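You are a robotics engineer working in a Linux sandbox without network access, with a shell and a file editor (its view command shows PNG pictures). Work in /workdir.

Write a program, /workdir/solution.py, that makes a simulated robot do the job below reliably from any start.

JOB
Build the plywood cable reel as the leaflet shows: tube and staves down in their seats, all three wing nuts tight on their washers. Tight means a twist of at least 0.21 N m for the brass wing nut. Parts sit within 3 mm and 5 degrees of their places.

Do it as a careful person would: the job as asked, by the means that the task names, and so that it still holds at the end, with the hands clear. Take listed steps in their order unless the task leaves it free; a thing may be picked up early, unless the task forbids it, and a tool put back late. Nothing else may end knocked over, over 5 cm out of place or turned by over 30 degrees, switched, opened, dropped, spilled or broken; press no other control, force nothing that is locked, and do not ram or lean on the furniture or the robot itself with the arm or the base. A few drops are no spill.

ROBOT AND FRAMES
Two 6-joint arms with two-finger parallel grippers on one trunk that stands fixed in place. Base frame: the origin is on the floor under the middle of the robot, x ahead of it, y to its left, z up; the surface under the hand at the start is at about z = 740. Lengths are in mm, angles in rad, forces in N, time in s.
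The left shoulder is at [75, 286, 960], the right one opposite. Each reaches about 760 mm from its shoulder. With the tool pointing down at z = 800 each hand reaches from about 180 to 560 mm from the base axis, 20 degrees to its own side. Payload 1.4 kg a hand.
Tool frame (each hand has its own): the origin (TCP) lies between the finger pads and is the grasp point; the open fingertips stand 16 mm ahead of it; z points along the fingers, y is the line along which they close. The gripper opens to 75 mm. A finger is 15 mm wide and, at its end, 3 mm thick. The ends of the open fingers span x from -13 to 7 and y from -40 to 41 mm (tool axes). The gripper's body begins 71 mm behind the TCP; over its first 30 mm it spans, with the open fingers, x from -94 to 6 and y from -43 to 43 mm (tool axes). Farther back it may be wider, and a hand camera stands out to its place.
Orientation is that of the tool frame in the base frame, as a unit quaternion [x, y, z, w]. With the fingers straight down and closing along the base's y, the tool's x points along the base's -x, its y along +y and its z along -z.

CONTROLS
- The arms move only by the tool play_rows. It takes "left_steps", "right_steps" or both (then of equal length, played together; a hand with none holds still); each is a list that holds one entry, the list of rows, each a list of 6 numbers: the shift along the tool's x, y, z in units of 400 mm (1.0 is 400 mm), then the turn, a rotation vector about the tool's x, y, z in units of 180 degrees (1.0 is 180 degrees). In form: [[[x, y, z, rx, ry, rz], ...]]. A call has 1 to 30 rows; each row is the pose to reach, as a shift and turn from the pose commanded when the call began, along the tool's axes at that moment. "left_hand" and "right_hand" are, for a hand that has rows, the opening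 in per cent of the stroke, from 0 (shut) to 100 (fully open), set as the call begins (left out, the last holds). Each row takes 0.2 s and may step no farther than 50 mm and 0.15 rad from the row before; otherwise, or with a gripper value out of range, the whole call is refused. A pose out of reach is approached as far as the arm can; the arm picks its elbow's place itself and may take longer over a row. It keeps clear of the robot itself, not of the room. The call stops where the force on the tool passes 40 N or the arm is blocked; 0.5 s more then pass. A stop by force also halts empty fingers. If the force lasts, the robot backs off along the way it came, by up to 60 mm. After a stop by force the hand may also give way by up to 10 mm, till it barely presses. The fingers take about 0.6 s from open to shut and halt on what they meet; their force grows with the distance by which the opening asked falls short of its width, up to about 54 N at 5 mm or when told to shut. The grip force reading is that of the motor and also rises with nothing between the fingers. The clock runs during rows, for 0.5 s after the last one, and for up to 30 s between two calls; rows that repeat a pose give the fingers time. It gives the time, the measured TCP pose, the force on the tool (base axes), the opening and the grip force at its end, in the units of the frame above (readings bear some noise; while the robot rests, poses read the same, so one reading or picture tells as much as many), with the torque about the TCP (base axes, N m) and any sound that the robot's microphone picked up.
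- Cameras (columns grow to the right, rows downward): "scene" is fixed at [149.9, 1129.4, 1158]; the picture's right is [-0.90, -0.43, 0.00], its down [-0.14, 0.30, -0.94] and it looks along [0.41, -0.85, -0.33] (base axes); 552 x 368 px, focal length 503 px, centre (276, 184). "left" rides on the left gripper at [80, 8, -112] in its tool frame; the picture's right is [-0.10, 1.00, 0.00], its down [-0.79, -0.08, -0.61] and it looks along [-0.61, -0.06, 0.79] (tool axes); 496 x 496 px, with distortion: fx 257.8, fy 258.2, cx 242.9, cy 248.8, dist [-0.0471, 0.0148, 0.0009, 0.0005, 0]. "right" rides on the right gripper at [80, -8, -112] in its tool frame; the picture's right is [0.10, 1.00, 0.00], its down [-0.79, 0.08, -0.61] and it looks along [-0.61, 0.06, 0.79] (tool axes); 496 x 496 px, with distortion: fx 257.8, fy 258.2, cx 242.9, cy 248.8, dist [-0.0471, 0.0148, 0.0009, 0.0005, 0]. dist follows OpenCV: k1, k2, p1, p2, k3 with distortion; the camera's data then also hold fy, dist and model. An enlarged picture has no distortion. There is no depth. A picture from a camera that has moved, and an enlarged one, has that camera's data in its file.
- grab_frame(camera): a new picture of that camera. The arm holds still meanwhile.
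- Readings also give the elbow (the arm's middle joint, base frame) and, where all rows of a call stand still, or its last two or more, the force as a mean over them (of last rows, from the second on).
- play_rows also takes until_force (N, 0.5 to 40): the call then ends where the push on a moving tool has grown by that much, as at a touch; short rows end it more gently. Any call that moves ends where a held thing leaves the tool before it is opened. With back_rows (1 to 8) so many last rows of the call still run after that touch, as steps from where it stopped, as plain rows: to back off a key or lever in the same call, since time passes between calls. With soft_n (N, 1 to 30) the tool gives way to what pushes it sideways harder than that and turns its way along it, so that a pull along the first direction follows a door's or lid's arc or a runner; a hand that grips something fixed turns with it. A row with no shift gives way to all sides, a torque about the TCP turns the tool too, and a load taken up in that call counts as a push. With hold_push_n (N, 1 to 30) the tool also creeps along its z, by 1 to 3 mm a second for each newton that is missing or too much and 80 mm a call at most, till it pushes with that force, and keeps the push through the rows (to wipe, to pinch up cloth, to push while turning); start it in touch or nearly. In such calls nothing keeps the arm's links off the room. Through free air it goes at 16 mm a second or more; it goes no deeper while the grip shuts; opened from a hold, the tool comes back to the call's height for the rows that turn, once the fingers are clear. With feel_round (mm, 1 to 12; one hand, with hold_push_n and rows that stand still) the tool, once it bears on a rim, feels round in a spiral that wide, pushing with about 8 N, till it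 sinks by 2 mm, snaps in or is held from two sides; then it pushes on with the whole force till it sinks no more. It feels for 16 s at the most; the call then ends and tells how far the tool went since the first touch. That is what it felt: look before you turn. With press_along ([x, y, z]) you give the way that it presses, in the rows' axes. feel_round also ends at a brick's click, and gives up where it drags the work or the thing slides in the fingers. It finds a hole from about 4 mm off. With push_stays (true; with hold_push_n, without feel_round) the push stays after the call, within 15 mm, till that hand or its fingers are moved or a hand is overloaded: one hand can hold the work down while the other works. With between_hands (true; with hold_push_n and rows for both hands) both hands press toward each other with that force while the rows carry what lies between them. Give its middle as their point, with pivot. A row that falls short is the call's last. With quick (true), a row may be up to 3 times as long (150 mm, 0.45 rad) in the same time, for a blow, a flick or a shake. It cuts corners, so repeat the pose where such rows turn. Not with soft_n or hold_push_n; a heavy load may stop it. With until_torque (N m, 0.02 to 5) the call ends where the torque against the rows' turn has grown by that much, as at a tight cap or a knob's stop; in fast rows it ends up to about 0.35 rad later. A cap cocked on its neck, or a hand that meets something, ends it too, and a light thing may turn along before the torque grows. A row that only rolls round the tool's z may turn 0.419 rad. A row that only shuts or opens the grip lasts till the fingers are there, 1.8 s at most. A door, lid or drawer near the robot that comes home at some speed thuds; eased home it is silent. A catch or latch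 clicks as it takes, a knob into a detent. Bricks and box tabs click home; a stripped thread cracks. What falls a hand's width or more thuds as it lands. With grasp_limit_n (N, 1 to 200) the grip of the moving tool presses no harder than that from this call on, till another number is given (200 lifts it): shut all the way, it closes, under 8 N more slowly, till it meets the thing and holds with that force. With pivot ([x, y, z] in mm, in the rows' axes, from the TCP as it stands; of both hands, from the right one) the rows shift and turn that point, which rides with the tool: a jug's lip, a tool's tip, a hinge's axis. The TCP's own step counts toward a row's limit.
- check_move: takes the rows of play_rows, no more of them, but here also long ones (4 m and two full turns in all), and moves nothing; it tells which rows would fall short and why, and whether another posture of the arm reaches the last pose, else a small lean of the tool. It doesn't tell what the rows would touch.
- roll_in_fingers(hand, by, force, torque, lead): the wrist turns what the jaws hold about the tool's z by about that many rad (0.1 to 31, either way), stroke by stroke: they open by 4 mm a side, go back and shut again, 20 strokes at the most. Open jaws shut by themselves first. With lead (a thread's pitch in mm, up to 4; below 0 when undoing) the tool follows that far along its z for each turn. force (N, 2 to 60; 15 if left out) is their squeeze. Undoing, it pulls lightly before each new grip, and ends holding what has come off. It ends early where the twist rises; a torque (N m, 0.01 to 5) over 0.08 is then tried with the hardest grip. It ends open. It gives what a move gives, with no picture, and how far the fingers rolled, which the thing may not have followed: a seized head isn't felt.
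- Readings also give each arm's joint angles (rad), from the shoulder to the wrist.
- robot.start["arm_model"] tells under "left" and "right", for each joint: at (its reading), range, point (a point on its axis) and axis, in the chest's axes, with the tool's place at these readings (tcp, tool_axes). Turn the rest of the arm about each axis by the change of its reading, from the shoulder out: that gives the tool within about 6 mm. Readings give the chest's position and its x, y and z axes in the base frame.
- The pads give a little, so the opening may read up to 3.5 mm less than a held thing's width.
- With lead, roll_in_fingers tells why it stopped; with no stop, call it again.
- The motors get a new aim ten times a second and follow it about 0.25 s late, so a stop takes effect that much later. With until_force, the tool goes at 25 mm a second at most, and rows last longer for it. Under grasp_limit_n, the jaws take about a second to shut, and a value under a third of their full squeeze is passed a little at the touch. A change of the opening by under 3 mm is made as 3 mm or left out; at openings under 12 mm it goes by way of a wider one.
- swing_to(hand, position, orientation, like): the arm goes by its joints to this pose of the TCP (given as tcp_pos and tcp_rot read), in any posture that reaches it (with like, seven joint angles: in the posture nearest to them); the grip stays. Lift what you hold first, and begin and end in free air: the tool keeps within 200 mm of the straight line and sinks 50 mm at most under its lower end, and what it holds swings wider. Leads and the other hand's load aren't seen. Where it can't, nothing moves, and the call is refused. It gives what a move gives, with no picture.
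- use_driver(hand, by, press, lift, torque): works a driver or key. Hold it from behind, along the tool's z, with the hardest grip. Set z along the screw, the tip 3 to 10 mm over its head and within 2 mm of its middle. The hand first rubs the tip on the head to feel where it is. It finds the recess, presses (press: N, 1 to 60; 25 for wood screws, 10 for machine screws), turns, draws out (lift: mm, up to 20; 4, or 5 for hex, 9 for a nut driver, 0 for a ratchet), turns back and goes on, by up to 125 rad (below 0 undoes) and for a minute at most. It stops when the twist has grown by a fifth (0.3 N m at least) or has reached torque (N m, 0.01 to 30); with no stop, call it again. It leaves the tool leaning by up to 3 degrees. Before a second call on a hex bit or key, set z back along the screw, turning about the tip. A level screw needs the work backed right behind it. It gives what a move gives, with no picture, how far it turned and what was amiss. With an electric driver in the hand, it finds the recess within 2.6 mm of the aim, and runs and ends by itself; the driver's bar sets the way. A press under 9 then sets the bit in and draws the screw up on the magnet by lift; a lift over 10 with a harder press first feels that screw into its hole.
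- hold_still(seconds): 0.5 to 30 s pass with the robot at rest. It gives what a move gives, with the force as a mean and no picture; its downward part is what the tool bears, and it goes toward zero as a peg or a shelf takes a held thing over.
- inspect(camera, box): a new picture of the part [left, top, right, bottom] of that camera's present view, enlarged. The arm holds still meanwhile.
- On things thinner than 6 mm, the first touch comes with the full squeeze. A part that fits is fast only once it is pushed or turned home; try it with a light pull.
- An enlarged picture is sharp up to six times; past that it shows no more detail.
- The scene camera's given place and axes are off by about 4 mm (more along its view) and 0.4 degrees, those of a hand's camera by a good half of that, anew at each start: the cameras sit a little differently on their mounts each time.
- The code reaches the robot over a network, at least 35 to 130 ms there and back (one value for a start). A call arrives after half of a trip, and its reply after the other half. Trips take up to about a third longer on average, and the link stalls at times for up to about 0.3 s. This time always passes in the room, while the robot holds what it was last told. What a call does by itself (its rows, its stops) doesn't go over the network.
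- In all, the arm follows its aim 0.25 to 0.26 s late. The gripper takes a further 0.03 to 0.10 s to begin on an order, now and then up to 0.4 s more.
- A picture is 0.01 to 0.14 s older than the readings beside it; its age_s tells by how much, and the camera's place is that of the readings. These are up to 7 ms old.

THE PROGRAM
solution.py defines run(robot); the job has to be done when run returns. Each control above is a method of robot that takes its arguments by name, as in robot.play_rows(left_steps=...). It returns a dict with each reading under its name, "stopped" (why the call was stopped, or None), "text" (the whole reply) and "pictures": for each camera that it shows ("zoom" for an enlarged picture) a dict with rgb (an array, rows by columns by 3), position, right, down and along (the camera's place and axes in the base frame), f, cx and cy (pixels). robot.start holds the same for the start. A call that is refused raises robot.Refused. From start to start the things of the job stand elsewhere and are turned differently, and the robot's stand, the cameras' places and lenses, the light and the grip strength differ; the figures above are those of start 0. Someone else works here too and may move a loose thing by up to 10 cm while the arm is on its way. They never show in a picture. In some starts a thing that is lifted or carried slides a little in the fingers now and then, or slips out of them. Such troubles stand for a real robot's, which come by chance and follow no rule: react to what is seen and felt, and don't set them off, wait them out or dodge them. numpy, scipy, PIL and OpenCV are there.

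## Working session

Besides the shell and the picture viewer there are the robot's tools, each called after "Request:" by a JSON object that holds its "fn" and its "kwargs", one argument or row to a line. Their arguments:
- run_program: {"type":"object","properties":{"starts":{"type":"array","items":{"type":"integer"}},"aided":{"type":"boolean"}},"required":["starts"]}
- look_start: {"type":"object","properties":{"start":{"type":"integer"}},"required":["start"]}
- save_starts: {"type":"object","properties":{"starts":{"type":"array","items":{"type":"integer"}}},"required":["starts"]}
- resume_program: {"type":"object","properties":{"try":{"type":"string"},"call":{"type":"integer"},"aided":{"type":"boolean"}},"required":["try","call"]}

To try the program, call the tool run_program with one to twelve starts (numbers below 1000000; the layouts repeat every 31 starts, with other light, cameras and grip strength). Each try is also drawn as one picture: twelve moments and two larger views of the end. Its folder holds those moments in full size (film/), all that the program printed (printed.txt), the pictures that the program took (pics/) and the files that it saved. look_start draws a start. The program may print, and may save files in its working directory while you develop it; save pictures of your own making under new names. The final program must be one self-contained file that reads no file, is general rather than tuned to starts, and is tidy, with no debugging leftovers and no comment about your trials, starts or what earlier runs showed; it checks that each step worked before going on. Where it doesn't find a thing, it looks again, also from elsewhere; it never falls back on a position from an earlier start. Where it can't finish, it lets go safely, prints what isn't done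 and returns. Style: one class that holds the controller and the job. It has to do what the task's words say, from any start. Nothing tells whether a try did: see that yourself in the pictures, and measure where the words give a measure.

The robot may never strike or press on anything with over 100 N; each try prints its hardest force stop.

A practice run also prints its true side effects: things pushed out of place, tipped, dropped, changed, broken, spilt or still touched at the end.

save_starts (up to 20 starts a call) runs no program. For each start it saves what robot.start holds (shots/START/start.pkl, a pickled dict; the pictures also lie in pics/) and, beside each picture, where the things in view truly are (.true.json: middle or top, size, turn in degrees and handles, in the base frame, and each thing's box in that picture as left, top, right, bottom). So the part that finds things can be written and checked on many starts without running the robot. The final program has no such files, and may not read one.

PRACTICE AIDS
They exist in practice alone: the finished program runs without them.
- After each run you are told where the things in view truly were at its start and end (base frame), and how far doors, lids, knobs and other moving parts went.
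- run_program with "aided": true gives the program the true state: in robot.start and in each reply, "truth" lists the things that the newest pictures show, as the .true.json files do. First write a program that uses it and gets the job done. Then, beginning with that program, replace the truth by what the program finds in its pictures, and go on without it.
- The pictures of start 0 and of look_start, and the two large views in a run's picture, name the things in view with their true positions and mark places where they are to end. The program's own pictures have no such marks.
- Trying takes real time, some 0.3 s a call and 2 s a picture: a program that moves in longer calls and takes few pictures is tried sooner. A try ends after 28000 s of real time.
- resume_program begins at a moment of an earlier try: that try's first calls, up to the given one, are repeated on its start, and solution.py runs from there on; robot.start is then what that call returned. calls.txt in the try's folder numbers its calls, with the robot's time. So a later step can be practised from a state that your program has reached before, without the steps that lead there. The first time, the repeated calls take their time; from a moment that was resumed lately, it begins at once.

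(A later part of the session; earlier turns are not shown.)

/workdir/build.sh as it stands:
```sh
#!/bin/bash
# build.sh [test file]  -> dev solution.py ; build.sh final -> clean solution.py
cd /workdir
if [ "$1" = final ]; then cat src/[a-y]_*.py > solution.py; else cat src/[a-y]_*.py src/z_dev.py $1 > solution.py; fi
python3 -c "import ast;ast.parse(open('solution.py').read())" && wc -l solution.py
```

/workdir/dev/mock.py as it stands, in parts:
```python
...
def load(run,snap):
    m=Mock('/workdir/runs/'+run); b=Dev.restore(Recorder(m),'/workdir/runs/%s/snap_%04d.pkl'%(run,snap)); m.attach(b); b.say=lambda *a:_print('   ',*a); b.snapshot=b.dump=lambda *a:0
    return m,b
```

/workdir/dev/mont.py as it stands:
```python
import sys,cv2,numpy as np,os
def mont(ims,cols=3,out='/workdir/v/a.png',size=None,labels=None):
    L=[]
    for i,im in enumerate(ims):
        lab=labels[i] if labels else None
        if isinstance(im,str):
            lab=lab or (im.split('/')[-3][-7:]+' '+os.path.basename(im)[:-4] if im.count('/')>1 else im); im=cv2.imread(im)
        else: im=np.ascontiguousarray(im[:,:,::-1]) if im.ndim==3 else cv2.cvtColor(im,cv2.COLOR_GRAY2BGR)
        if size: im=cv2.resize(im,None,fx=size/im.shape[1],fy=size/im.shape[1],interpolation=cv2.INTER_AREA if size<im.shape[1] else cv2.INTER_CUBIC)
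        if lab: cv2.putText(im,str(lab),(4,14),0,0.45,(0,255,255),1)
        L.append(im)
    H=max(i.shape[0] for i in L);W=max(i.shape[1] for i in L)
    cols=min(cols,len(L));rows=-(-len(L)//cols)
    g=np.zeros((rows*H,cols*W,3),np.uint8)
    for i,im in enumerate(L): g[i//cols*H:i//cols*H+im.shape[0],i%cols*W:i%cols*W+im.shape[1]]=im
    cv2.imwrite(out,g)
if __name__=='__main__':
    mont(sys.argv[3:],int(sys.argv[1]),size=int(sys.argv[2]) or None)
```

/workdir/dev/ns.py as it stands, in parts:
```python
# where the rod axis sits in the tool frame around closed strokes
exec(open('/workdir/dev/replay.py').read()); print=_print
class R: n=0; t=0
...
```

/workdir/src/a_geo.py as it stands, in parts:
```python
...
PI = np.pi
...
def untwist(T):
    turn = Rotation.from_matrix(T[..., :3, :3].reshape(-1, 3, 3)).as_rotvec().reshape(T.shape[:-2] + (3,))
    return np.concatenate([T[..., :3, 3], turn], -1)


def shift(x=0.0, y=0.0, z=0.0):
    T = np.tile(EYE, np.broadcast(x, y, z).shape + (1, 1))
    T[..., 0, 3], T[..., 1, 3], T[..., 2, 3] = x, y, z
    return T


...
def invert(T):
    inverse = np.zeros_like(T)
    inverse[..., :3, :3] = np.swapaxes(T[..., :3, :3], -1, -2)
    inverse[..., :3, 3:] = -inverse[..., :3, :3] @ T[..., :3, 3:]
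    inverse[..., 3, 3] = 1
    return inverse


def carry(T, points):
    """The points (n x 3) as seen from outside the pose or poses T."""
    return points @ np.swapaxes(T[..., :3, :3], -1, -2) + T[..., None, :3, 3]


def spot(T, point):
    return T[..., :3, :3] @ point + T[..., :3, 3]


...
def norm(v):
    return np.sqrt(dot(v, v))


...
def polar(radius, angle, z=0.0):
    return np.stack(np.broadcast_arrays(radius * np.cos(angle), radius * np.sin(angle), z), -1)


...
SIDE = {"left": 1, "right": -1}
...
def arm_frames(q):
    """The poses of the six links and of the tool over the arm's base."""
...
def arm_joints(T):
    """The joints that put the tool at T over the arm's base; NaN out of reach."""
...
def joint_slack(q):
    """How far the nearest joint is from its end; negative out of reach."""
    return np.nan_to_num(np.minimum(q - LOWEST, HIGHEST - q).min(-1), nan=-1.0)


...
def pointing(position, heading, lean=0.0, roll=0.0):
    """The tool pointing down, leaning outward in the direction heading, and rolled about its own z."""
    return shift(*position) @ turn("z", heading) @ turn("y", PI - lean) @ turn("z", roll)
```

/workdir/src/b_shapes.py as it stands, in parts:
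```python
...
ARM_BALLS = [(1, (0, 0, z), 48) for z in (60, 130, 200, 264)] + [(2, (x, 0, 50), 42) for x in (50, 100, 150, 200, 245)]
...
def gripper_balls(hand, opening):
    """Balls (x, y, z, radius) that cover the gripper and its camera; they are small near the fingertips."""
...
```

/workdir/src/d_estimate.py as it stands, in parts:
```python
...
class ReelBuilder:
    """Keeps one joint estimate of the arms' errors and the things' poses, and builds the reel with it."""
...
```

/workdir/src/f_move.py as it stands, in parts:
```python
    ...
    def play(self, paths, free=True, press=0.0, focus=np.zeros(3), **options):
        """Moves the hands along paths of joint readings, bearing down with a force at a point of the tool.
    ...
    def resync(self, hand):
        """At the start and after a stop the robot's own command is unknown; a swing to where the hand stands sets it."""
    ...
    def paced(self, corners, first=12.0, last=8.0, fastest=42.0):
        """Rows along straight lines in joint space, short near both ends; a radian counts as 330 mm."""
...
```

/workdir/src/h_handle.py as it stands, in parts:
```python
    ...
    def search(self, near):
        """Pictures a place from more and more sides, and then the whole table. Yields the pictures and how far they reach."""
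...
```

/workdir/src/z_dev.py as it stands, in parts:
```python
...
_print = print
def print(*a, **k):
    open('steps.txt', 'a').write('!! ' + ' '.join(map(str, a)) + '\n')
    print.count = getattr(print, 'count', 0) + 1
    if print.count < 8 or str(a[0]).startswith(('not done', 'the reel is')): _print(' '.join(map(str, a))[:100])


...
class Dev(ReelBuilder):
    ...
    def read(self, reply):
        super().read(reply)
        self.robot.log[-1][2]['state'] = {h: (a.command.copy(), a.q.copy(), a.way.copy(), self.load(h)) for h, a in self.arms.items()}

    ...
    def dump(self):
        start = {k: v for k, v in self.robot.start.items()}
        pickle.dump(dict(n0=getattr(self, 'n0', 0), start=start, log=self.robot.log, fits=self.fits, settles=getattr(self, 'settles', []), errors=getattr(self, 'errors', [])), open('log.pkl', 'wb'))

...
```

```bash
cd /workdir; cat src/a_geo.py | sed -n 90,187p; grep -h "body" runs/03[0-2]*/steps.txt | cut -c1-260 | head -20
```

```text
def polar(radius, angle, z=0.0):
    return np.stack(np.broadcast_arrays(radius * np.cos(angle), radius * np.sin(angle), z), -1)


def segment_distance(points, start, end):
    share = np.clip(dot(points - start, end - start) / (dot(end - start, end - start) + 1e-9), 0, 1)
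    return norm(points - start - share[..., None] * (end - start))


def wrap(angle, period=2 * PI):
    return (angle + period / 2) % period - period / 2


# ---------------------------------------------------------------- the arm
# Joints: base yaw, shoulder, elbow, wrist pitch, wrist yaw, roll; signed so that both arms share one model.

SIDE = {"left": 1, "right": -1}
LOWEST = np.array([-2.0, -1.536, -1.12, -1.536, -1.536, -2.059])
HIGHEST = np.array([2.0, 2.059, 1.483, 1.536, 1.536, 2.059])
STIFFNESS = np.array([80.0, 80.0, 80.0, 10.0, 10.0, 10.0])
JOINT_AXES = "zyyyzx"
LINKS = [shift(), shift(20), shift(0, 0, 264), shift(245, 0, 60), shift(74), shift()]
FLANGE_TO_TOOL = shift(166.3, 0, -44) @ turn("y", PI / 2)
LINK_MASSES = [0.15, 1.3, 1.0, 0.45, 0.4, 0.6]
LINK_CENTRES = np.array([[0, 0, -10], [0, 0, 132], [125, 0, 53], [55, 0, 16], [1, 0, 0], [71, 0, -4.0]])


def arm_frames(q):
    """The poses of the six links and of the tool over the arm's base."""
    frames, T = [], EYE
    for i in range(6):
        T = T @ LINKS[i] @ turn(JOINT_AXES[i], q[..., i])
        frames.append(T)
    return frames + [T @ FLANGE_TO_TOOL]


def arm_screws(q):
    """The twist of the tool, in its own axes, for a unit turn of each joint (6 x 6)."""
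    frames = arm_frames(q)
    seen = invert(frames[6]) @ np.array(frames[:6])
    axes = np.array([T[:3, "xyz".index(a)] for T, a in zip(seen, JOINT_AXES)])
    return np.vstack([np.cross(seen[:, :3, 3], axes).T, axes.T])


def arm_joints(T):
    """The joints that put the tool at T over the arm's base; NaN out of reach."""
    wrist = T[..., :3, 3] - 166.3 * T[..., :3, 2] - 44 * T[..., :3, 0]
    base = np.arctan2(wrist[..., 1], wrist[..., 0])
    T = turn("z", -base) @ T
    yaw = np.arcsin(np.clip(T[..., 1, 2], -1, 1))
    pitch = wrap(np.arctan2(-T[..., 2, 2], T[..., 0, 2]) - PI / 3) + PI / 3
    out = np.hypot(wrist[..., 0], wrist[..., 1]) - 20 - 74 * np.cos(pitch)
    height = wrist[..., 2] + 74 * np.sin(pitch)
    span = np.hypot(out, height)
    cosine = (264 ** 2 + span ** 2 - 245 ** 2 - 60 ** 2) / (2 * 264 * span)
    shoulder = np.arctan2(out, height) - np.arccos(np.where(np.abs(cosine) < 1, cosine, np.nan))
    forearm = np.arctan2(264 * np.cos(shoulder) - height, out - 264 * np.sin(shoulder)) + np.arctan2(60, 245)
    T = turn("z", -yaw) @ turn("y", -pitch) @ T
    roll = np.arctan2(T[..., 1, 0], -T[..., 2, 0])
    return np.stack([base, shoulder, wrap(forearm - shoulder), wrap(pitch - forearm), yaw, roll], -1)


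def subdivided(start, end, pace):
    """The fewest even rows from one set of joints to another that keep within pace times a row's limits."""
    for count in range(1, 200):
        rows = np.linspace(start, end, count + 1)
        tools = arm_frames(rows)[6]
        steps = untwist(invert(tools[:-1]) @ tools[1:])
        if max(norm(steps[:, :3]).max() / 48, norm(steps[:, 3:]).max() / 0.146) < pace:
            break
    return rows[1:]


def joint_slack(q):
    """How far the nearest joint is from its end; negative out of reach."""
    return np.nan_to_num(np.minimum(q - LOWEST, HIGHEST - q).min(-1), nan=-1.0)


def weight_torques(q, mass=0.0, centre=np.zeros(3)):
    """The joint torques (N m) that the arm's own weight exerts, and those of a mass at a point of the tool."""
    frames = arm_frames(q)
    places = [spot(T, c) for T, c in zip(frames, LINK_CENTRES)]
    load = spot(frames[6], centre)
    own, carried = [], []
    for i, name in enumerate(JOINT_AXES):
        origin, lever = frames[i][..., :3, 3], np.cross(frames[i][..., :3, "xyz".index(name)], UP) * 9.81e-3
        own.append(sum(m * dot(p - origin, lever) for m, p in zip(LINK_MASSES[i:], places[i:])))
        carried.append(mass * dot(load - origin, lever))
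    return np.stack(own, -1), np.stack(carried, -1)


def pointing(position, heading, lean=0.0, roll=0.0):
    """The tool pointing down, leaning outward in the direction heading, and rolled about its own z."""
    return shift(*position) @ turn("z", heading) @ turn("y", PI - lean) @ turn("z", roll)


!!    TEXT 357 left hand out of reach, approached as far as the arm can: row 21 (row 21: the arm would meet the robot's body; short by 17.0 mm and 0.035 rad)
!!    TEXT 320 right hand out of reach, approached as far as the arm can: row 15 (row 15: the arm would meet the robot's body; short by 14.0 mm and 0.035 rad)
!!    TEXT 322 right hand out of reach, approached as far as the arm can: row 3 (row 3: the arm would meet the robot's body; short by 9.0 mm and 0.105 rad)
!!    TEXT 329 right hand out of reach, approached as far as the arm can: row 8 (row 8: the arm would meet the robot's body; short by 7.0 mm and 0.0 rad)
!!    TEXT 437 left hand out of reach, approached as far as the arm can: row 9 (row 9: the arm would meet the robot's body; short by 11.0 mm and 0.0 rad)
!!    TEXT 439 left hand out of reach, approached as far as the arm can: row 1 (row 1: the arm would meet the robot's body; short by 4.0 mm and 0.035 rad)
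!!    TEXT 442 left hand out of reach, approached as far as the arm can: row 1 (row 1: the arm would meet the robot's body; short by 7.0 mm and 0.035 rad)
!!    TEXT 444 left hand out of reach, approached as far as the arm can: row 1 (row 1: the arm would meet the robot's body; short by 4.0 mm and 0.017 rad)
!!    TEXT 446 left hand out of reach, approached as far as the arm can: row 1 (row 1: the arm would meet the robot's body; short by 5.0 mm and 0.017 rad)
!!    TEXT 448 left hand out of reach, approached as far as the arm can: row 1 (row 1: the arm would meet the robot's body; short by 5.0 mm and 0.017 rad)
!!    TEXT 450 left hand out of reach, approached as far as the arm can: row 1 (row 1: the arm would meet the robot's body; short by 4.0 mm and 0.017 rad)
!!    TEXT 452 left hand out of reach, approached as far as the arm can: row 1 (row 1: the arm would meet the robot's body; short by 6.0 mm and 0.017 rad)
!!    TEXT 454 left hand out of reach, approached as far as the arm can: row 2 (row 2: the arm would meet the robot's body; short by 7.0 mm and 0.035 rad)
!!    TEXT 460 left hand out of reach, approached as far as the arm can: row 1 (row 1: the arm would meet the robot's body; short by 6.0 mm and 0.035 rad)
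```

```bash
cd /workdir; cat > dev/t_guard.py <<'EOF'
def run(robot):
    rng=np.random.default_rng(int(abs(robot.start['left_tcp_pos'][0])*10))
    b=ReelBuilder(robot); out=[]
    for h in SIDE: b.resync(h)
    b.play({h: b.paced(np.array([b.arms[h].q, arm_joints(pointing(polar(300,0.9*SIDE[h],60),0.9*SIDE[h],0.2))])) for h in SIDE})
    t0=time.time()
    while len(out)<450 and time.time()-t0<500:
        h='left' if rng.random()<0.6 else 'right'; arm=b.arms[h]; s=SIDE[h]
        p=np.array([400,s*rng.uniform(-180,330),rng.choice([rng.uniform(745,800),rng.uniform(800,1020)],p=[.6,.4])])
        T=pointing(p,s*rng.uniform(-1.5,1.0),rng.uniform(-0.3,1.35),rng.normal()*0.25)
        line=shift(-np.arange(0,300,10.0))@T
        sl=joint_slack(arm_joints(invert(arm.base)@line))
        if (sl>0.02).sum()<12: continue
        i=np.argmax(sl>0.02); j=i
        while j+1<len(sl) and sl[j+1]>0.02: j+=1
        if j-i<10: continue
        qs=np.linspace(arm.command,arm_joints(invert(arm.base)@line[i]),5)[1:]
        poses=np.concatenate([arm.base@arm_frames(qs)[6],line[j][None]])
        steps=untwist(invert(arm.base@arm_frames(arm.command)[6])@poses)
        try: r=robot.check_move(**{h+'_steps':[(steps/[400,400,400,PI,PI,PI]).tolist()]})
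        except robot.Refused as e: out.append((h,poses,'REF '+str(e))); continue
        out.append((h,poses,r['text']))
    pickle.dump(out,open('guard.pkl','wb')); _print(len(out)); _print(out[0][2][:600]); _print(out[1][2][:600])
EOF
./build.sh dev/t_guard.py
```

```text
2532 solution.py
```

Request:
{"fn": "run_program", "kwargs": {
  "starts": [0,1],
  "aided": true
}}

```text
start 0: the program ran to its end; ended at 54 s after 453 calls; force stops 0; side effects: none; picture: runs/033_start0/film.png
truly, at the start (base frame, mm): bottom flange with tie rods middle [510.0, 158.0, 820.0], turned -94.0 degrees; arbor tube middle [745.0, 306.0, 808.0], turned 45.0 degrees; drum stave middle [379.0, -297.0, 803.0], turned -9.0 degrees; drum stave middle [526.0, -174.0, 803.0], turned -172.0 degrees; drum stave middle [681.0, -246.0, 803.0], turned 61.0 degrees; top flange middle [481.0, 572.0, 764.0], turned 161.0 degrees; hub plate middle [670.0, -81.0, 748.0], turned 108.0 degrees; wide washer middle [450.0, -31.0, 757.0], turned -90.0 degrees; wide washer middle [450.0, -119.0, 757.0], turned -90.0 degrees; brass wing nut middle [318.0, 155.0, 745.0], turned 37.0 degrees; brass wing nut middle [327.0, 25.0, 745.0], turned -46.0 degrees; brass wing nut middle [396.0, -187.0, 745.0], turned -107.0 degrees; hardware board middle [415.0, -75.0, 748.0], turned -90.0 degrees
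truly, at the end (base frame, mm): bottom flange with tie rods middle [510.0, 158.0, 820.0], turned -94.0 degrees; arbor tube middle [745.0, 306.0, 808.0], turned 45.0 degrees; drum stave middle [379.0, -297.0, 803.0], turned -9.0 degrees; drum stave middle [526.0, -174.0, 803.0], turned -172.0 degrees; drum stave middle [681.0, -246.0, 803.0], turned 61.0 degrees; top flange middle [481.0, 572.0, 764.0], turned 161.0 degrees; hub plate middle [670.0, -81.0, 748.0], turned 108.0 degrees; wide washer middle [450.0, -31.0, 757.0], turned -90.0 degrees; wide washer middle [450.0, -119.0, 757.0], turned -90.0 degrees; brass wing nut middle [318.0, 155.0, 745.0], turned 37.0 degrees; brass wing nut middle [327.0, 25.0, 745.0], turned -46.0 degrees; brass wing nut middle [396.0, -187.0, 745.0], turned -107.0 degrees; flange rest middle [478.0, 484.0, 752.0], turned -103.0 degrees
450
every row is in reach
every row is in reach

start 1: the program ran to its end; ended at 39 s after 453 calls; force stops 0; side effects: none; picture: runs/033_start1/film.png
truly, at the start (base frame, mm): bottom flange with tie rods middle [487.0, 203.0, 820.0], turned 90.0 degrees; arbor tube middle [599.0, 383.0, 808.0], turned 141.0 degrees; drum stave middle [318.0, -300.0, 803.0], turned -173.0 degrees; drum stave middle [447.0, -316.0, 803.0], turned 30.0 degrees; drum stave middle [548.0, -256.0, 803.0], turned -1.0 degrees; top flange middle [392.0, 563.0, 763.0], turned -172.0 degrees; hub plate middle [603.0, -90.0, 748.0], turned -92.0 degrees; wide washer middle [412.0, -4.0, 757.0], turned -101.0 degrees; wide washer middle [403.0, -47.0, 757.0], turned -101.0 degrees; wide washer middle [394.0, -90.0, 757.0], turned -101.0 degrees; brass wing nut middle [494.0, -93.0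, 745.0], turned 113.0 degrees; brass wing nut middle [358.0, -167.0, 745.0], turned 96.0 degrees; brass wing nut middle [333.0, 132.0, 745.0], turned 81.0 degrees; hardware board middle [369.0, -40.0, 748.0], turned -101.0 degrees
truly, at the end (base frame, mm): bottom flange with tie rods middle [487.0, 203.0, 820.0], turned 90.0 degrees; arbor tube middle [599.0, 383.0, 808.0], turned 141.0 degrees; drum stave middle [318.0, -300.0, 803.0], turned -173.0 degrees; drum stave middle [447.0, -316.0, 803.0], turned 30.0 degrees; drum stave middle [548.0, -256.0, 803.0], turned -1.0 degrees; top flange middle [392.0, 563.0, 763.0], turned -172.0 degrees; hub plate middle [603.0, -90.0, 748.0], turned -92.0 degrees; wide washer middle [412.0, -4.0, 757.0], turned -101.0 degrees; wide washer middle [403.0, -47.0, 757.0], turned -101.0 degrees; wide washer middle [394.0, -90.0, 757.0], turned -101.0 degrees; brass wing nut middle [358.0, -167.0, 745.0], turned 96.0 degrees; brass wing nut middle [333.0, 132.0, 745.0], turned 81.0 degrees; flange rest middle [433.0, 482.0, 752.0], turned -68.0 degrees
450
right hand would fall short: row 5 (row 5: the arm would meet the robot's body; short by 120.0 mm and 0.0 rad; no clear posture reaches the last pose from here)
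left hand would fall short: row 5 (row 5: the arm would meet the robot's body; short by 179.0 mm and 0.0 rad; no clear posture reaches the last pose from here)
```

```bash
cd /workdir; cat > dev/guard.py <<'EOF'
exec(open('/workdir/dev/replay.py').read()); print=_print
import collections
S=[];F=[];cnt=collections.Counter()
for r in (0,1):
    for h,poses,text in pickle.load(open('/workdir/runs/033_start%d/guard.pkl'%r,'rb')):
        base=shift(60,300*SIDE[h],960)
        m=re.search(r"fall short: row 5 \(row 5: the arm would meet the robot's body; short by ([0-9.]+) mm and ([0-9.]+) rad",text)
        if m:
            d=float(m.group(1)); T=shift(d)@poses[-1]
            if T[0,3]>poses[-2][0,3]-2: cnt['atstart']+=1; continue
            S.append((h,T,arm_joints(invert(base)@T))); cnt['stop']+=1
        elif text.startswith('every'): F.append((h,poses[-1],arm_joints(invert(base)@poses[-1]))); cnt['free']+=1
        else: cnt[re.sub(r'[0-9.]+ (mm|rad)','',text)[:110]]+=1
for k,v in cnt.most_common(12): print(v,k)
pickle.dump((S,F),open('/tmp/guard.pkl','wb'))
rows=[]
for h,T,q in S:
    base=shift(60,300*SIDE[h],960); fr=[base@f for f in arm_frames(q)]
    g=gripper_balls(h,75); P=np.vstack([carry(fr[6],g[:,:3])]+[spot(fr[i],np.array(at))[None] for i,at,_ in ARM_BALLS]); R=np.r_[g[:,3],[r for _,_,r in ARM_BALLS]]
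    outer=np.r_[np.ones(len(g)),[l>2 for l,_,_ in ARM_BALLS]]>0
    k=np.where(outer,P[:,0]-R,1e9).argmin()
    rows.append(np.r_[SIDE[h],T[:3,3],k-len(g),P[k],R[k],P[k,0]-R[k]])
rows=np.array(rows); rows=rows[np.argsort(-rows[:,-1])]
print(rows[:40].round()); print(np.percentile(rows[:,-1],[5,25,50,75,95]))
EOF
python3 dev/guard.py
```

```text
717 stop
181 free
2 left hand would fall short: row 4, 5 (row 4: the arm would meet the robot's body; short by  and ; no clear pos
[[   1.  393.  -12.  745.    9.  229.   53.  860.   40.  189.]
 [   1.  391.  -87.  750.    9.  227.  -21.  858.   40.  187.]
 [  -1.  273.  145.  771.    9.  226.  -40.  871.   40.  186.]
 [   1.  284.  -73.  761.    9.  225.   98.  877.   40.  185.]
 [  -1.  257.  111.  760.    9.  224.  -66.  874.   40.  184.]
 [   1.  376. -129.  762.    9.  221.  -40.  872.   40.  181.]
 [   1.  364.  -76.  785.    9.  218.   44.  887.   40.  178.]
 [   1.  292.  -42.  748.   -1.  188.   -5.  841.   16.  172.]
 [   1.  303. -112.  798.   -1.  188. -176.  855.   16.  172.]
 [   1.  303. -124.  746.   -1.  187. -184.  806.   16.  171.]
 [  -1.  300.   56.  767.   -1.  187.  127.  821.   16.  171.]
 [   1.  305.  -31.  788.   -1.  187. -113.  803.   16.  171.]
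 [   1.  311. -177.  784.   -1.  187. -155.  853.   16.  171.]
 [  -1.  310.   23.  792.   -1.  187.   61.  856.   16.  171.]
 [   1.  299.  -77.  761.   -1.  187. -116.  842.   16.  171.]
 [  -1.  280.  -14.  745.   -1.  187. -109.  799.   16.  171.]
 [   1.  299.  -90.  782.   -1.  187.  -29.  848.   16.  171.]
 [   1.  293.  -44.  751.   -1.  187.   11.  831.   16.  171.]
 [   1.  287.  -80.  746.   -1.  187.  -15.  826.   16.  171.]
 [  -1.  316.  144.  816.   -1.  187.  102.  863.   16.  171.]
 [  -1.  210.   18.  786.  -44.  183.   62.  841.   13.  170.]
 [   1.  256.  -72.  754.   -1.  186.    7.  851.   16.  170.]
 [  -1.  319.  164.  798.   -1.  186.  154.  853.   16.  170.]
 [  -1.  293.   46.  755.   -1.  186.   13.  845.   16.  170.]
 [   1.  314.  -96.  785.   -1.  186.  -74.  848.   16.  170.]
 [  -1.  362.  129.  791.    9.  210.   20.  890.   40.  170.]
 [   1.  279.  -19.  774.   -1.  186.   67.  842.   16.  170.]
 [   1.  293.   58.  795.   -1.  186.  -18.  855.   16.  170.]
 [  -1.  308.  145.  756.   -1.  186.  167.  830.   16.  170.]
 [   1.  260.  -58.  747.   -1.  186.   13.  848.   16.  170.]
 [  -1.  298.   33.  753.   -1.  186.  -42.  803.   16.  170.]
 [  -1.  264.    5.  748.   -1.  186.  -83.  830.   16.  170.]
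 [   1.  223.  -50.  785.  -45.  183.  -86.  839.   13.  170.]
 [   1.  290.  -40.  750.   -1.  186.  -43.  849.   16.  170.]
 [   1.  213.  233.  773.  -45.  183.  192.  829.   13.  170.]
 [  -1.  308.  -98.  767.   -1.  186. -158.  814.   16.  170.]
 [   1.  314.  -53.  772.   -1.  186.  -43.  836.   16.  170.]
 [   1.  314.  -90.  782.   -1.  186.  -63.  841.   16.  170.]
 [   1.  309.  -39.  754.   -1.  186.   12.  807.   16.  170.]
 [   1.  305.   24.  756.   -1.  186.   93.  798.   16.  170.]]
[ 61.83 111.39 150.1  166.42 169.7 ]
```

```bash
cd /workdir; cat > dev/guard2.py <<'EOF'
exec(open('/workdir/dev/replay.py').read()); print=_print
from scipy.optimize import least_squares
S,F=pickle.load(open('/tmp/guard.pkl','rb'))
def balls(L):
    Ps=[]
    for h,T,q in L:
        base=shift(60,300*SIDE[h],960); fr=[base@f for f in arm_frames(q)]
        g=gripper_balls(h,75); Ps.append(np.vstack([carry(fr[6],g[:,:3])]+[spot(fr[i],np.array(at))[None] for i,at,_ in ARM_BALLS]))
    return np.array(Ps),np.r_[g[:,3],[r for _,_,r in ARM_BALLS]],len(g)
P,R,n=balls(S); PF,_,_=balls(F)
def dist(P,x):
    a=norm(np.maximum(np.stack([P[...,0]-x[0],np.abs(P[...,1])-x[1],P[...,2]-x[2]],-1),0))-R
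    b=norm(np.maximum(np.stack([P[...,0]-x[3],np.abs(P[...,1])-x[4]],-1),0))-R
    return a,b
def res(x):
    a,b=dist(P,x); return np.minimum(a,b).min(1)
for x0 in ([168,200,850,86,95],[168,260,820,100,120]):
    r=least_squares(res,x0,loss='soft_l1',f_scale=3); print(r.x.round(), np.percentile(res(r.x),[1,5,25,50,75,95,99]).round(1))
x=r.x; a,b=dist(P,x); d=np.minimum(a,b); k=d.argmin(1); e=d.min(1); which=(b.min(1)<a.min(1))
aF,bF=dist(PF,x); print('free',np.percentile(np.minimum(aF,bF).min(1),[0,1,5,25,50]).round(1))
for kk in np.unique(k):
    for w in (0,1):
        s=(k==kk)&(which==w)
        if s.sum(): print(kk-n,'trunk' if w else 'base',s.sum(),np.percentile(e[s],[0,10,50,90,100]).round(1))
o=np.argsort(-e)[:25]
for i in o: print(S[i][0],S[i][1][:3,3].round(),k[i]-n,which[i],P[i,k[i]].round(),e[i].round(1))
EOF
python3 dev/guard2.py
```

```text
[167. 438. 852.  28. 259.] [-42.  -16.   -2.9  -0.3   1.7   4.9  10.5]
[167. 377. 852.  28. 259.] [-42.  -16.   -2.9  -0.3   1.7   5.1  10.6]
free [-48.  -43.9 -39.1 -16.   -8.8]
-135 base 6 [-0.8 -0.6  0.5  3.2  5.1]
-134 base 13 [-0.9 -0.5  1.5  6.7 16.7]
-132 base 1 [-0.2 -0.2 -0.2 -0.2 -0.2]
-127 base 2 [-1.6 -1.3 -0.2  1.   1.3]
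-126 base 5 [-1.9 -1.9 -1.9 -1.9 -1.8]
-119 base 6 [-2.3 -2.3 -2.2  0.9  1.9]
-118 base 6 [-2.3 -2.3 -2.2 -1.9 -1.9]
-110 base 1 [2. 2. 2. 2. 2.]
-109 base 7 [-2.9 -2.9 -2.9 -2.7 -2.5]
-108 base 4 [-2.9 -2.9 -2.9 -0.4  0.8]
-97 base 5 [-3.7 -3.7 -3.7 -0.6  0.2]
-96 base 6 [-3.7 -3.7 -3.5 -1.   1.2]
-85 base 5 [-4.8 -4.8 -3.9 -2.2 -1.6]
-84 base 7 [-4.8 -4.8 -4.8 -2.5 -0.3]
-78 base 1 [-0.4 -0.4 -0.4 -0.4 -0.4]
-75 base 2 [-6.6 -6.  -3.6 -1.2 -0.6]
-74 base 3 [-5.3 -5.2 -5.  -2.7 -2.2]
-65 base 3 [1.3 1.3 1.4 1.9 2. ]
-64 base 1 [-2.9 -2.9 -2.9 -2.9 -2.9]
-55 base 3 [-0.8 -0.5  0.6  4.3  5.2]
-54 base 4 [1.6 1.8 2.8 5.5 6.5]
-45 base 46 [-3.1 -1.4  0.8  3.   3.9]
-44 base 35 [-4.3 -1.7  0.8  3.4  4.3]
-43 base 1 [-2.5 -2.5 -2.5 -2.5 -2.5]
-39 base 1 [1.4 1.4 1.4 1.4 1.4]
-38 base 1 [2. 2. 2. 2. 2.]
-37 base 3 [-0.8 -0.6  0.1  0.1  0.1]
-36 base 3 [0.3 0.3 0.3 0.9 1.1]
-35 base 58 [-7.  -3.9 -0.3  1.8  5.6]
-34 base 33 [-5.2 -3.5 -0.3  1.8  4.4]
-33 base 1 [0.2 0.2 0.2 0.2 0.2]
-28 base 1 [0.1 0.1 0.1 0.1 0.1]
-27 base 1 [-1.4 -1.4 -1.4 -1.4 -1.4]
-26 base 1 [0.3 0.3 0.3 0.3 0.3]
-9 base 4 [-3.9 -2.8  0.1  1.   1.3]
-6 base 2 [-3.7 -3.7 -3.5 -3.3 -3.3]
-1 base 263 [-16.  -15.4   0.2   3.3  11.8]
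-1 trunk 5 [-16. -16. -16. -16. -16.]
0 trunk 58 [-6.8 -3.6  1.   5.8 22.6]
1 trunk 8 [-5.9 -4.9 -1.4  3.4  3.5]
2 trunk 4 [-48.  -48.  -25.2  -0.7   0.1]
3 trunk 29 [-47.7 -18.6  -7.5   5.2  15.5]
5 trunk 2 [-42. -42. -42. -42. -42.]
6 trunk 5 [-42.  -22.    8.3   9.8  10.4]
7 trunk 8 [ 0.9  5.4  9.6 10.8 12.3]
8 base 10 [-1.6 -1.5 -0.1  5.2  6.4]
8 trunk 7 [-42.  -42.  -42.  -26.5 -21.9]
9 trunk 5 [-40.  -39.6 -38.8 -37.4 -36.9]
10 trunk 1 [-35.9 -35.9 -35.9 -35.9 -35.9]
11 base 30 [-9.5 -7.3 -5.1 -2.6 -1.2]
right [ 269. -328.  781.] 0 True [  78. -309. 1020.] 22.6
left [210. 327. 783.] 0 True [  81.  304. 1020.] 21.3
left [194. 257. 791.] -134 False [185. 296. 777.] 16.7
left [213. 304. 796.] 3 True [  76.  301. 1224.] 15.5
right [ 202. -289.  790.] 3 True [  74. -298. 1224.] 12.5
right [ 248. -206.  980.] 7 True [  78. -280. 1165.] 12.3
left [215. 306. 772.] -1 False [122. 332. 879.] 11.8
left [163. 200. 956.] 0 True [  41.  316. 1000.] 10.6
right [ 191. -230.  916.] 6 True [  58. -302. 1162.] 10.4
right [ 210. -217.  770.] -1 False [ 121. -250.  878.] 10.3
left [252. 278. 986.] 7 True [  56.  303. 1145.] 10.1
left [215. 315. 785.] 3 True [  70.  300. 1224.] 10.1
left [216. 227. 772.] -1 False [123. 259. 878.] 10.0
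left [192. 215. 895.] 7 True [  55.  304. 1107.] 10.0
right [ 250. -188.  924.] 7 True [  59. -301. 1093.] 9.8
right [ 141. -204.  963.] 0 True [  33. -317.  990.] 9.6
right [ 183. -173.  988.] 7 True [  66. -294. 1185.] 9.4
right [ 197. -157.  883.] 7 True [  68. -292. 1090.] 9.2
left [185. 137. 946.] 6 True [  61.  298. 1174.] 9.0
right [ 175. -174.  954.] 6 True [  65. -294. 1192.] 8.3
right [ 202. -142.  936.] 6 True [  68. -289. 1173.] 8.1
left [235. 223. 889.] 0 True [  47.  312. 1006.] 8.0
left [195. 287. 786.] -134 False [176. 321. 769.] 7.5
left [174. 159. 973.] 7 True [  76.  269. 1185.] 7.3
right [206. 172. 769.] -1 False [111. 196. 874.] 6.6
```

```bash
cd /workdir; cat > dev/guard3.py <<'EOF'
exec(open('/workdir/dev/guard2.py').read().split('def dist')[0])
outer=np.r_[np.ones(n),[l>2 or (l==2 and at[0]>120) for l,at,_ in ARM_BALLS]]>0
def base(P,x): return (norm(np.maximum(np.stack([P[...,0]-x[0],np.abs(P[...,1])-x[1],P[...,2]-x[2]],-1),0))-R-x[3])[:,outer]
def trunk(P,x): return (norm(np.maximum(np.stack([P[...,0]-x[0],np.abs(P[...,1])-x[1]],-1),0))-R-x[2])[:,outer]
def res(x): return np.minimum(base(P,x[:4]).min(1),trunk(P,x[4:]).min(1))
r=least_squares(res,[160,300,845,10,80,90,10],loss='cauchy',f_scale=3); x=r.x; print(x.round(), np.percentile(res(x),[1,5,25,50,75,95,99]).round(1))
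e=res(x); print('free',np.percentile(np.minimum(base(PF,x[:4]).min(1),trunk(PF,x[4:]).min(1)),[0,1,5,25,50]).round(1))
b=base(P,x[:4]); t=trunk(P,x[4:]); idx=np.nonzero(outer)[0]-n
for i in np.argsort(-e)[:32]: print(S[i][0],S[i][1][:3,3].round(),'base',idx[b[i].argmin()],P[i,outer][b[i].argmin()].round(),b[i].min().round(1),'trunk',idx[t[i].argmin()],P[i,outer][t[i].argmin()].round(),t[i].min().round(1), S[i][2].round(1))
EOF
python3 dev/guard3.py
```

```text
[ 171.  494.  856.   -4.  714.  233. -639.] [-12.2 -10.4  -1.7   0.1   2.2  59.3 104.5]
free [-13.5 -12.2   7.   26.2  64.9]
left [ 144.    3. 1012.] base -135 [151. -35. 997.] 143.4 trunk 6 [  52.   89. 1239.] 597.0 [-1.6  0.1  0.1  1.4  0.8 -1.6]
right [ 276. -313.  968.] base -1 [ 138. -285.  998.] 129.4 trunk -34 [ 249. -260. 1028.] 652.9 [-0.1 -0.8  0.9  0.7 -0.1  0.2]
right [ 241. -231.  981.] base -134 [ 235. -193.  965.] 128.3 trunk 13 [ 211. -236. 1080.] 599.8 [ 0.5 -0.9  0.9  0.8 -0.1  0.1]
right [ 248. -206.  980.] base -134 [ 239. -174.  955.] 121.8 trunk 13 [ 198. -197. 1071.] 597.0 [ 0.8 -0.8  0.9  0.7 -0.5 -0. ]
right [ 183. -173.  988.] base -134 [ 156. -145.  972.] 117.5 trunk 13 [ 162. -193. 1088.] 597.0 [ 0.8 -0.9  0.8  0.9  0.1 -0.2]
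left [201. 288. 981.] base -135 [196. 251. 963.] 111.7 trunk -41 [ 192.  231. 1047.] 626.0 [-0.2 -0.9  0.8  1.1  0.   0.1]
right [133.  41. 982.] base -134 [137.  77. 962.] 107.8 trunk 6 [  63.  -24. 1222.] 597.0 [ 1.6  0.4 -0.2  1.5 -0.7  1.5]
left [124. -70. 977.] base -1 [-18. -46. 973.] 104.5 trunk 6 [  17.   -3. 1193.] 597.0 [-1.7  0.5 -0.2  1.5  1.  -1.6]
left [253. 321. 967.] base -1 [127. 252. 973.] 104.4 trunk -1 [127. 252. 973.] 641.4 [-0.2 -1.   1.   0.7  0.5 -0.6]
left [145.   3. 992.] base -1 [ 35.  94. 972.] 103.3 trunk 6 [  44.  191. 1194.] 597.0 [-1.7 -0.3  0.7  0.5  1.  -0.6]
right [121. 113. 978.] base -134 [118. 149. 957.] 103.0 trunk 6 [  17.    5. 1194.] 597.0 [ 1.7  0.5 -0.2  1.2 -1.   1.2]
left [174. 159. 973.] base -135 [151. 129. 954.] 99.9 trunk 8 [  97.  229. 1183.] 597.0 [-1.1 -0.8  0.8  0.9  0.3 -0.2]
left [252. 278. 986.] base -1 [116. 235. 968.] 99.4 trunk 10 [ 153.  222. 1132.] 603.0 [-0.7 -1.   1.   0.8  0.9 -0.7]
left [122. -28. 967.] base -134 [119.   9. 947.] 93.1 trunk 6 [  85.   95. 1227.] 597.0 [-1.4  0.1  0.2  1.1  0.4 -1.6]
left [147. 254. 961.] base -135 [109. 245. 946.] 92.3 trunk 8 [ 157.  220. 1193.] 597.0 [-0.7 -0.6  0.7  1.4 -0.   0.6]
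right [ 131. -287.  959.] base -129 [ 148. -322.  944.] 89.6 trunk 10 [ 234. -252. 1111.] 621.7 [ 0.3 -0.5  0.7  1.5 -0.  -0.1]
left [129. 214. 961.] base -129 [139. 177. 942.] 88.3 trunk 7 [ 181.  233. 1192.] 597.0 [-0.5 -0.3  0.7  1.5 -0.1 -0.8]
left [268. 262. 911.] base -1 [143. 317. 956.] 87.8 trunk -25 [ 276.  228. 1024.] 625.0 [-0.1 -0.7  1.1  0.6 -0.2  0.2]
left [ 133. -117.  966.] base -1 [ 13. -37. 956.] 87.8 trunk 6 [  42.   76. 1188.] 597.0 [-1.7  0.2  0.3  0.4  0.9 -0.8]
left [253. 189. 939.] base -1 [147. 285. 955.] 86.2 trunk 13 [ 225.  221. 1034.] 597.0 [-0.3 -0.8  1.1  0.5 -0.3  0.2]
left [163. 200. 956.] base -135 [131. 179. 940.] 85.6 trunk 13 [ 156.  203. 1060.] 597.0 [-0.7 -0.8  0.9  1.1 -0.1  0.3]
right [ 141. -204.  963.] base -134 [ 107. -205.  939.] 84.7 trunk 13 [ 118. -226. 1062.] 597.0 [ 0.6 -1.   0.9  1.2  0.5 -1.2]
right [ 254. -272.  893.] base -109 [ 242. -310.  892.] 80.8 trunk 10 [ 264. -249. 1077.] 618.5 [ 0.2 -0.5  1.   0.7 -0.2  0.4]
right [ 175. -174.  954.] base -134 [ 144. -153.  935.] 80.5 trunk 8 [ 121. -219. 1178.] 597.0 [ 0.9 -0.7  0.8  1.  -0.1 -0.1]
left [155. -80. 969.] base -1 [ 25. -24. 946.] 77.9 trunk 6 [  35.   56. 1186.] 597.0 [-1.7  0.3  0.2  0.8  1.1 -1. ]
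right [ 293. -294.  938.] base -1 [ 149. -294.  945.] 76.3 trunk -34 [ 247. -243.  987.] 636.1 [ 0.  -0.9  1.2  0.4 -0.1  0.1]
left [189. 111. 953.] base -135 [168.  82. 930.] 75.9 trunk 13 [ 134.  139. 1036.] 597.0 [-1.3 -0.9  1.2  0.4  0.5 -0. ]
right [ 149. -206.  943.] base -135 [ 153. -245.  929.] 74.6 trunk 8 [  60. -201. 1155.] 597.0 [ 1.6 -0.7  0.9  1.4 -0.8  1.7]
left [172. 317. 936.] base -128 [208. 321. 915.] 72.1 trunk 8 [ 218.  230. 1147.] 597.0 [-0.4 -0.3  0.8  1.4  0.1  1. ]
left [185. 137. 946.] base -135 [155. 116. 925.] 71.1 trunk 8 [ 109.  219. 1154.] 597.0 [-1.  -0.7  0.9  0.7  0.1  0.1]
right [ 202. -142.  936.] base -134 [ 181. -109.  921.] 68.1 trunk 8 [ 124. -217. 1147.] 597.0 [ 0.9 -0.7  1.   0.7 -0.1  0.2]
left [136.  52. 953.] base -135 [122.  30. 921.] 66.6 trunk 6 [  37.  152. 1193.] 597.0 [-1.7 -0.1  0.6  0.9  0.9 -0.6]
```

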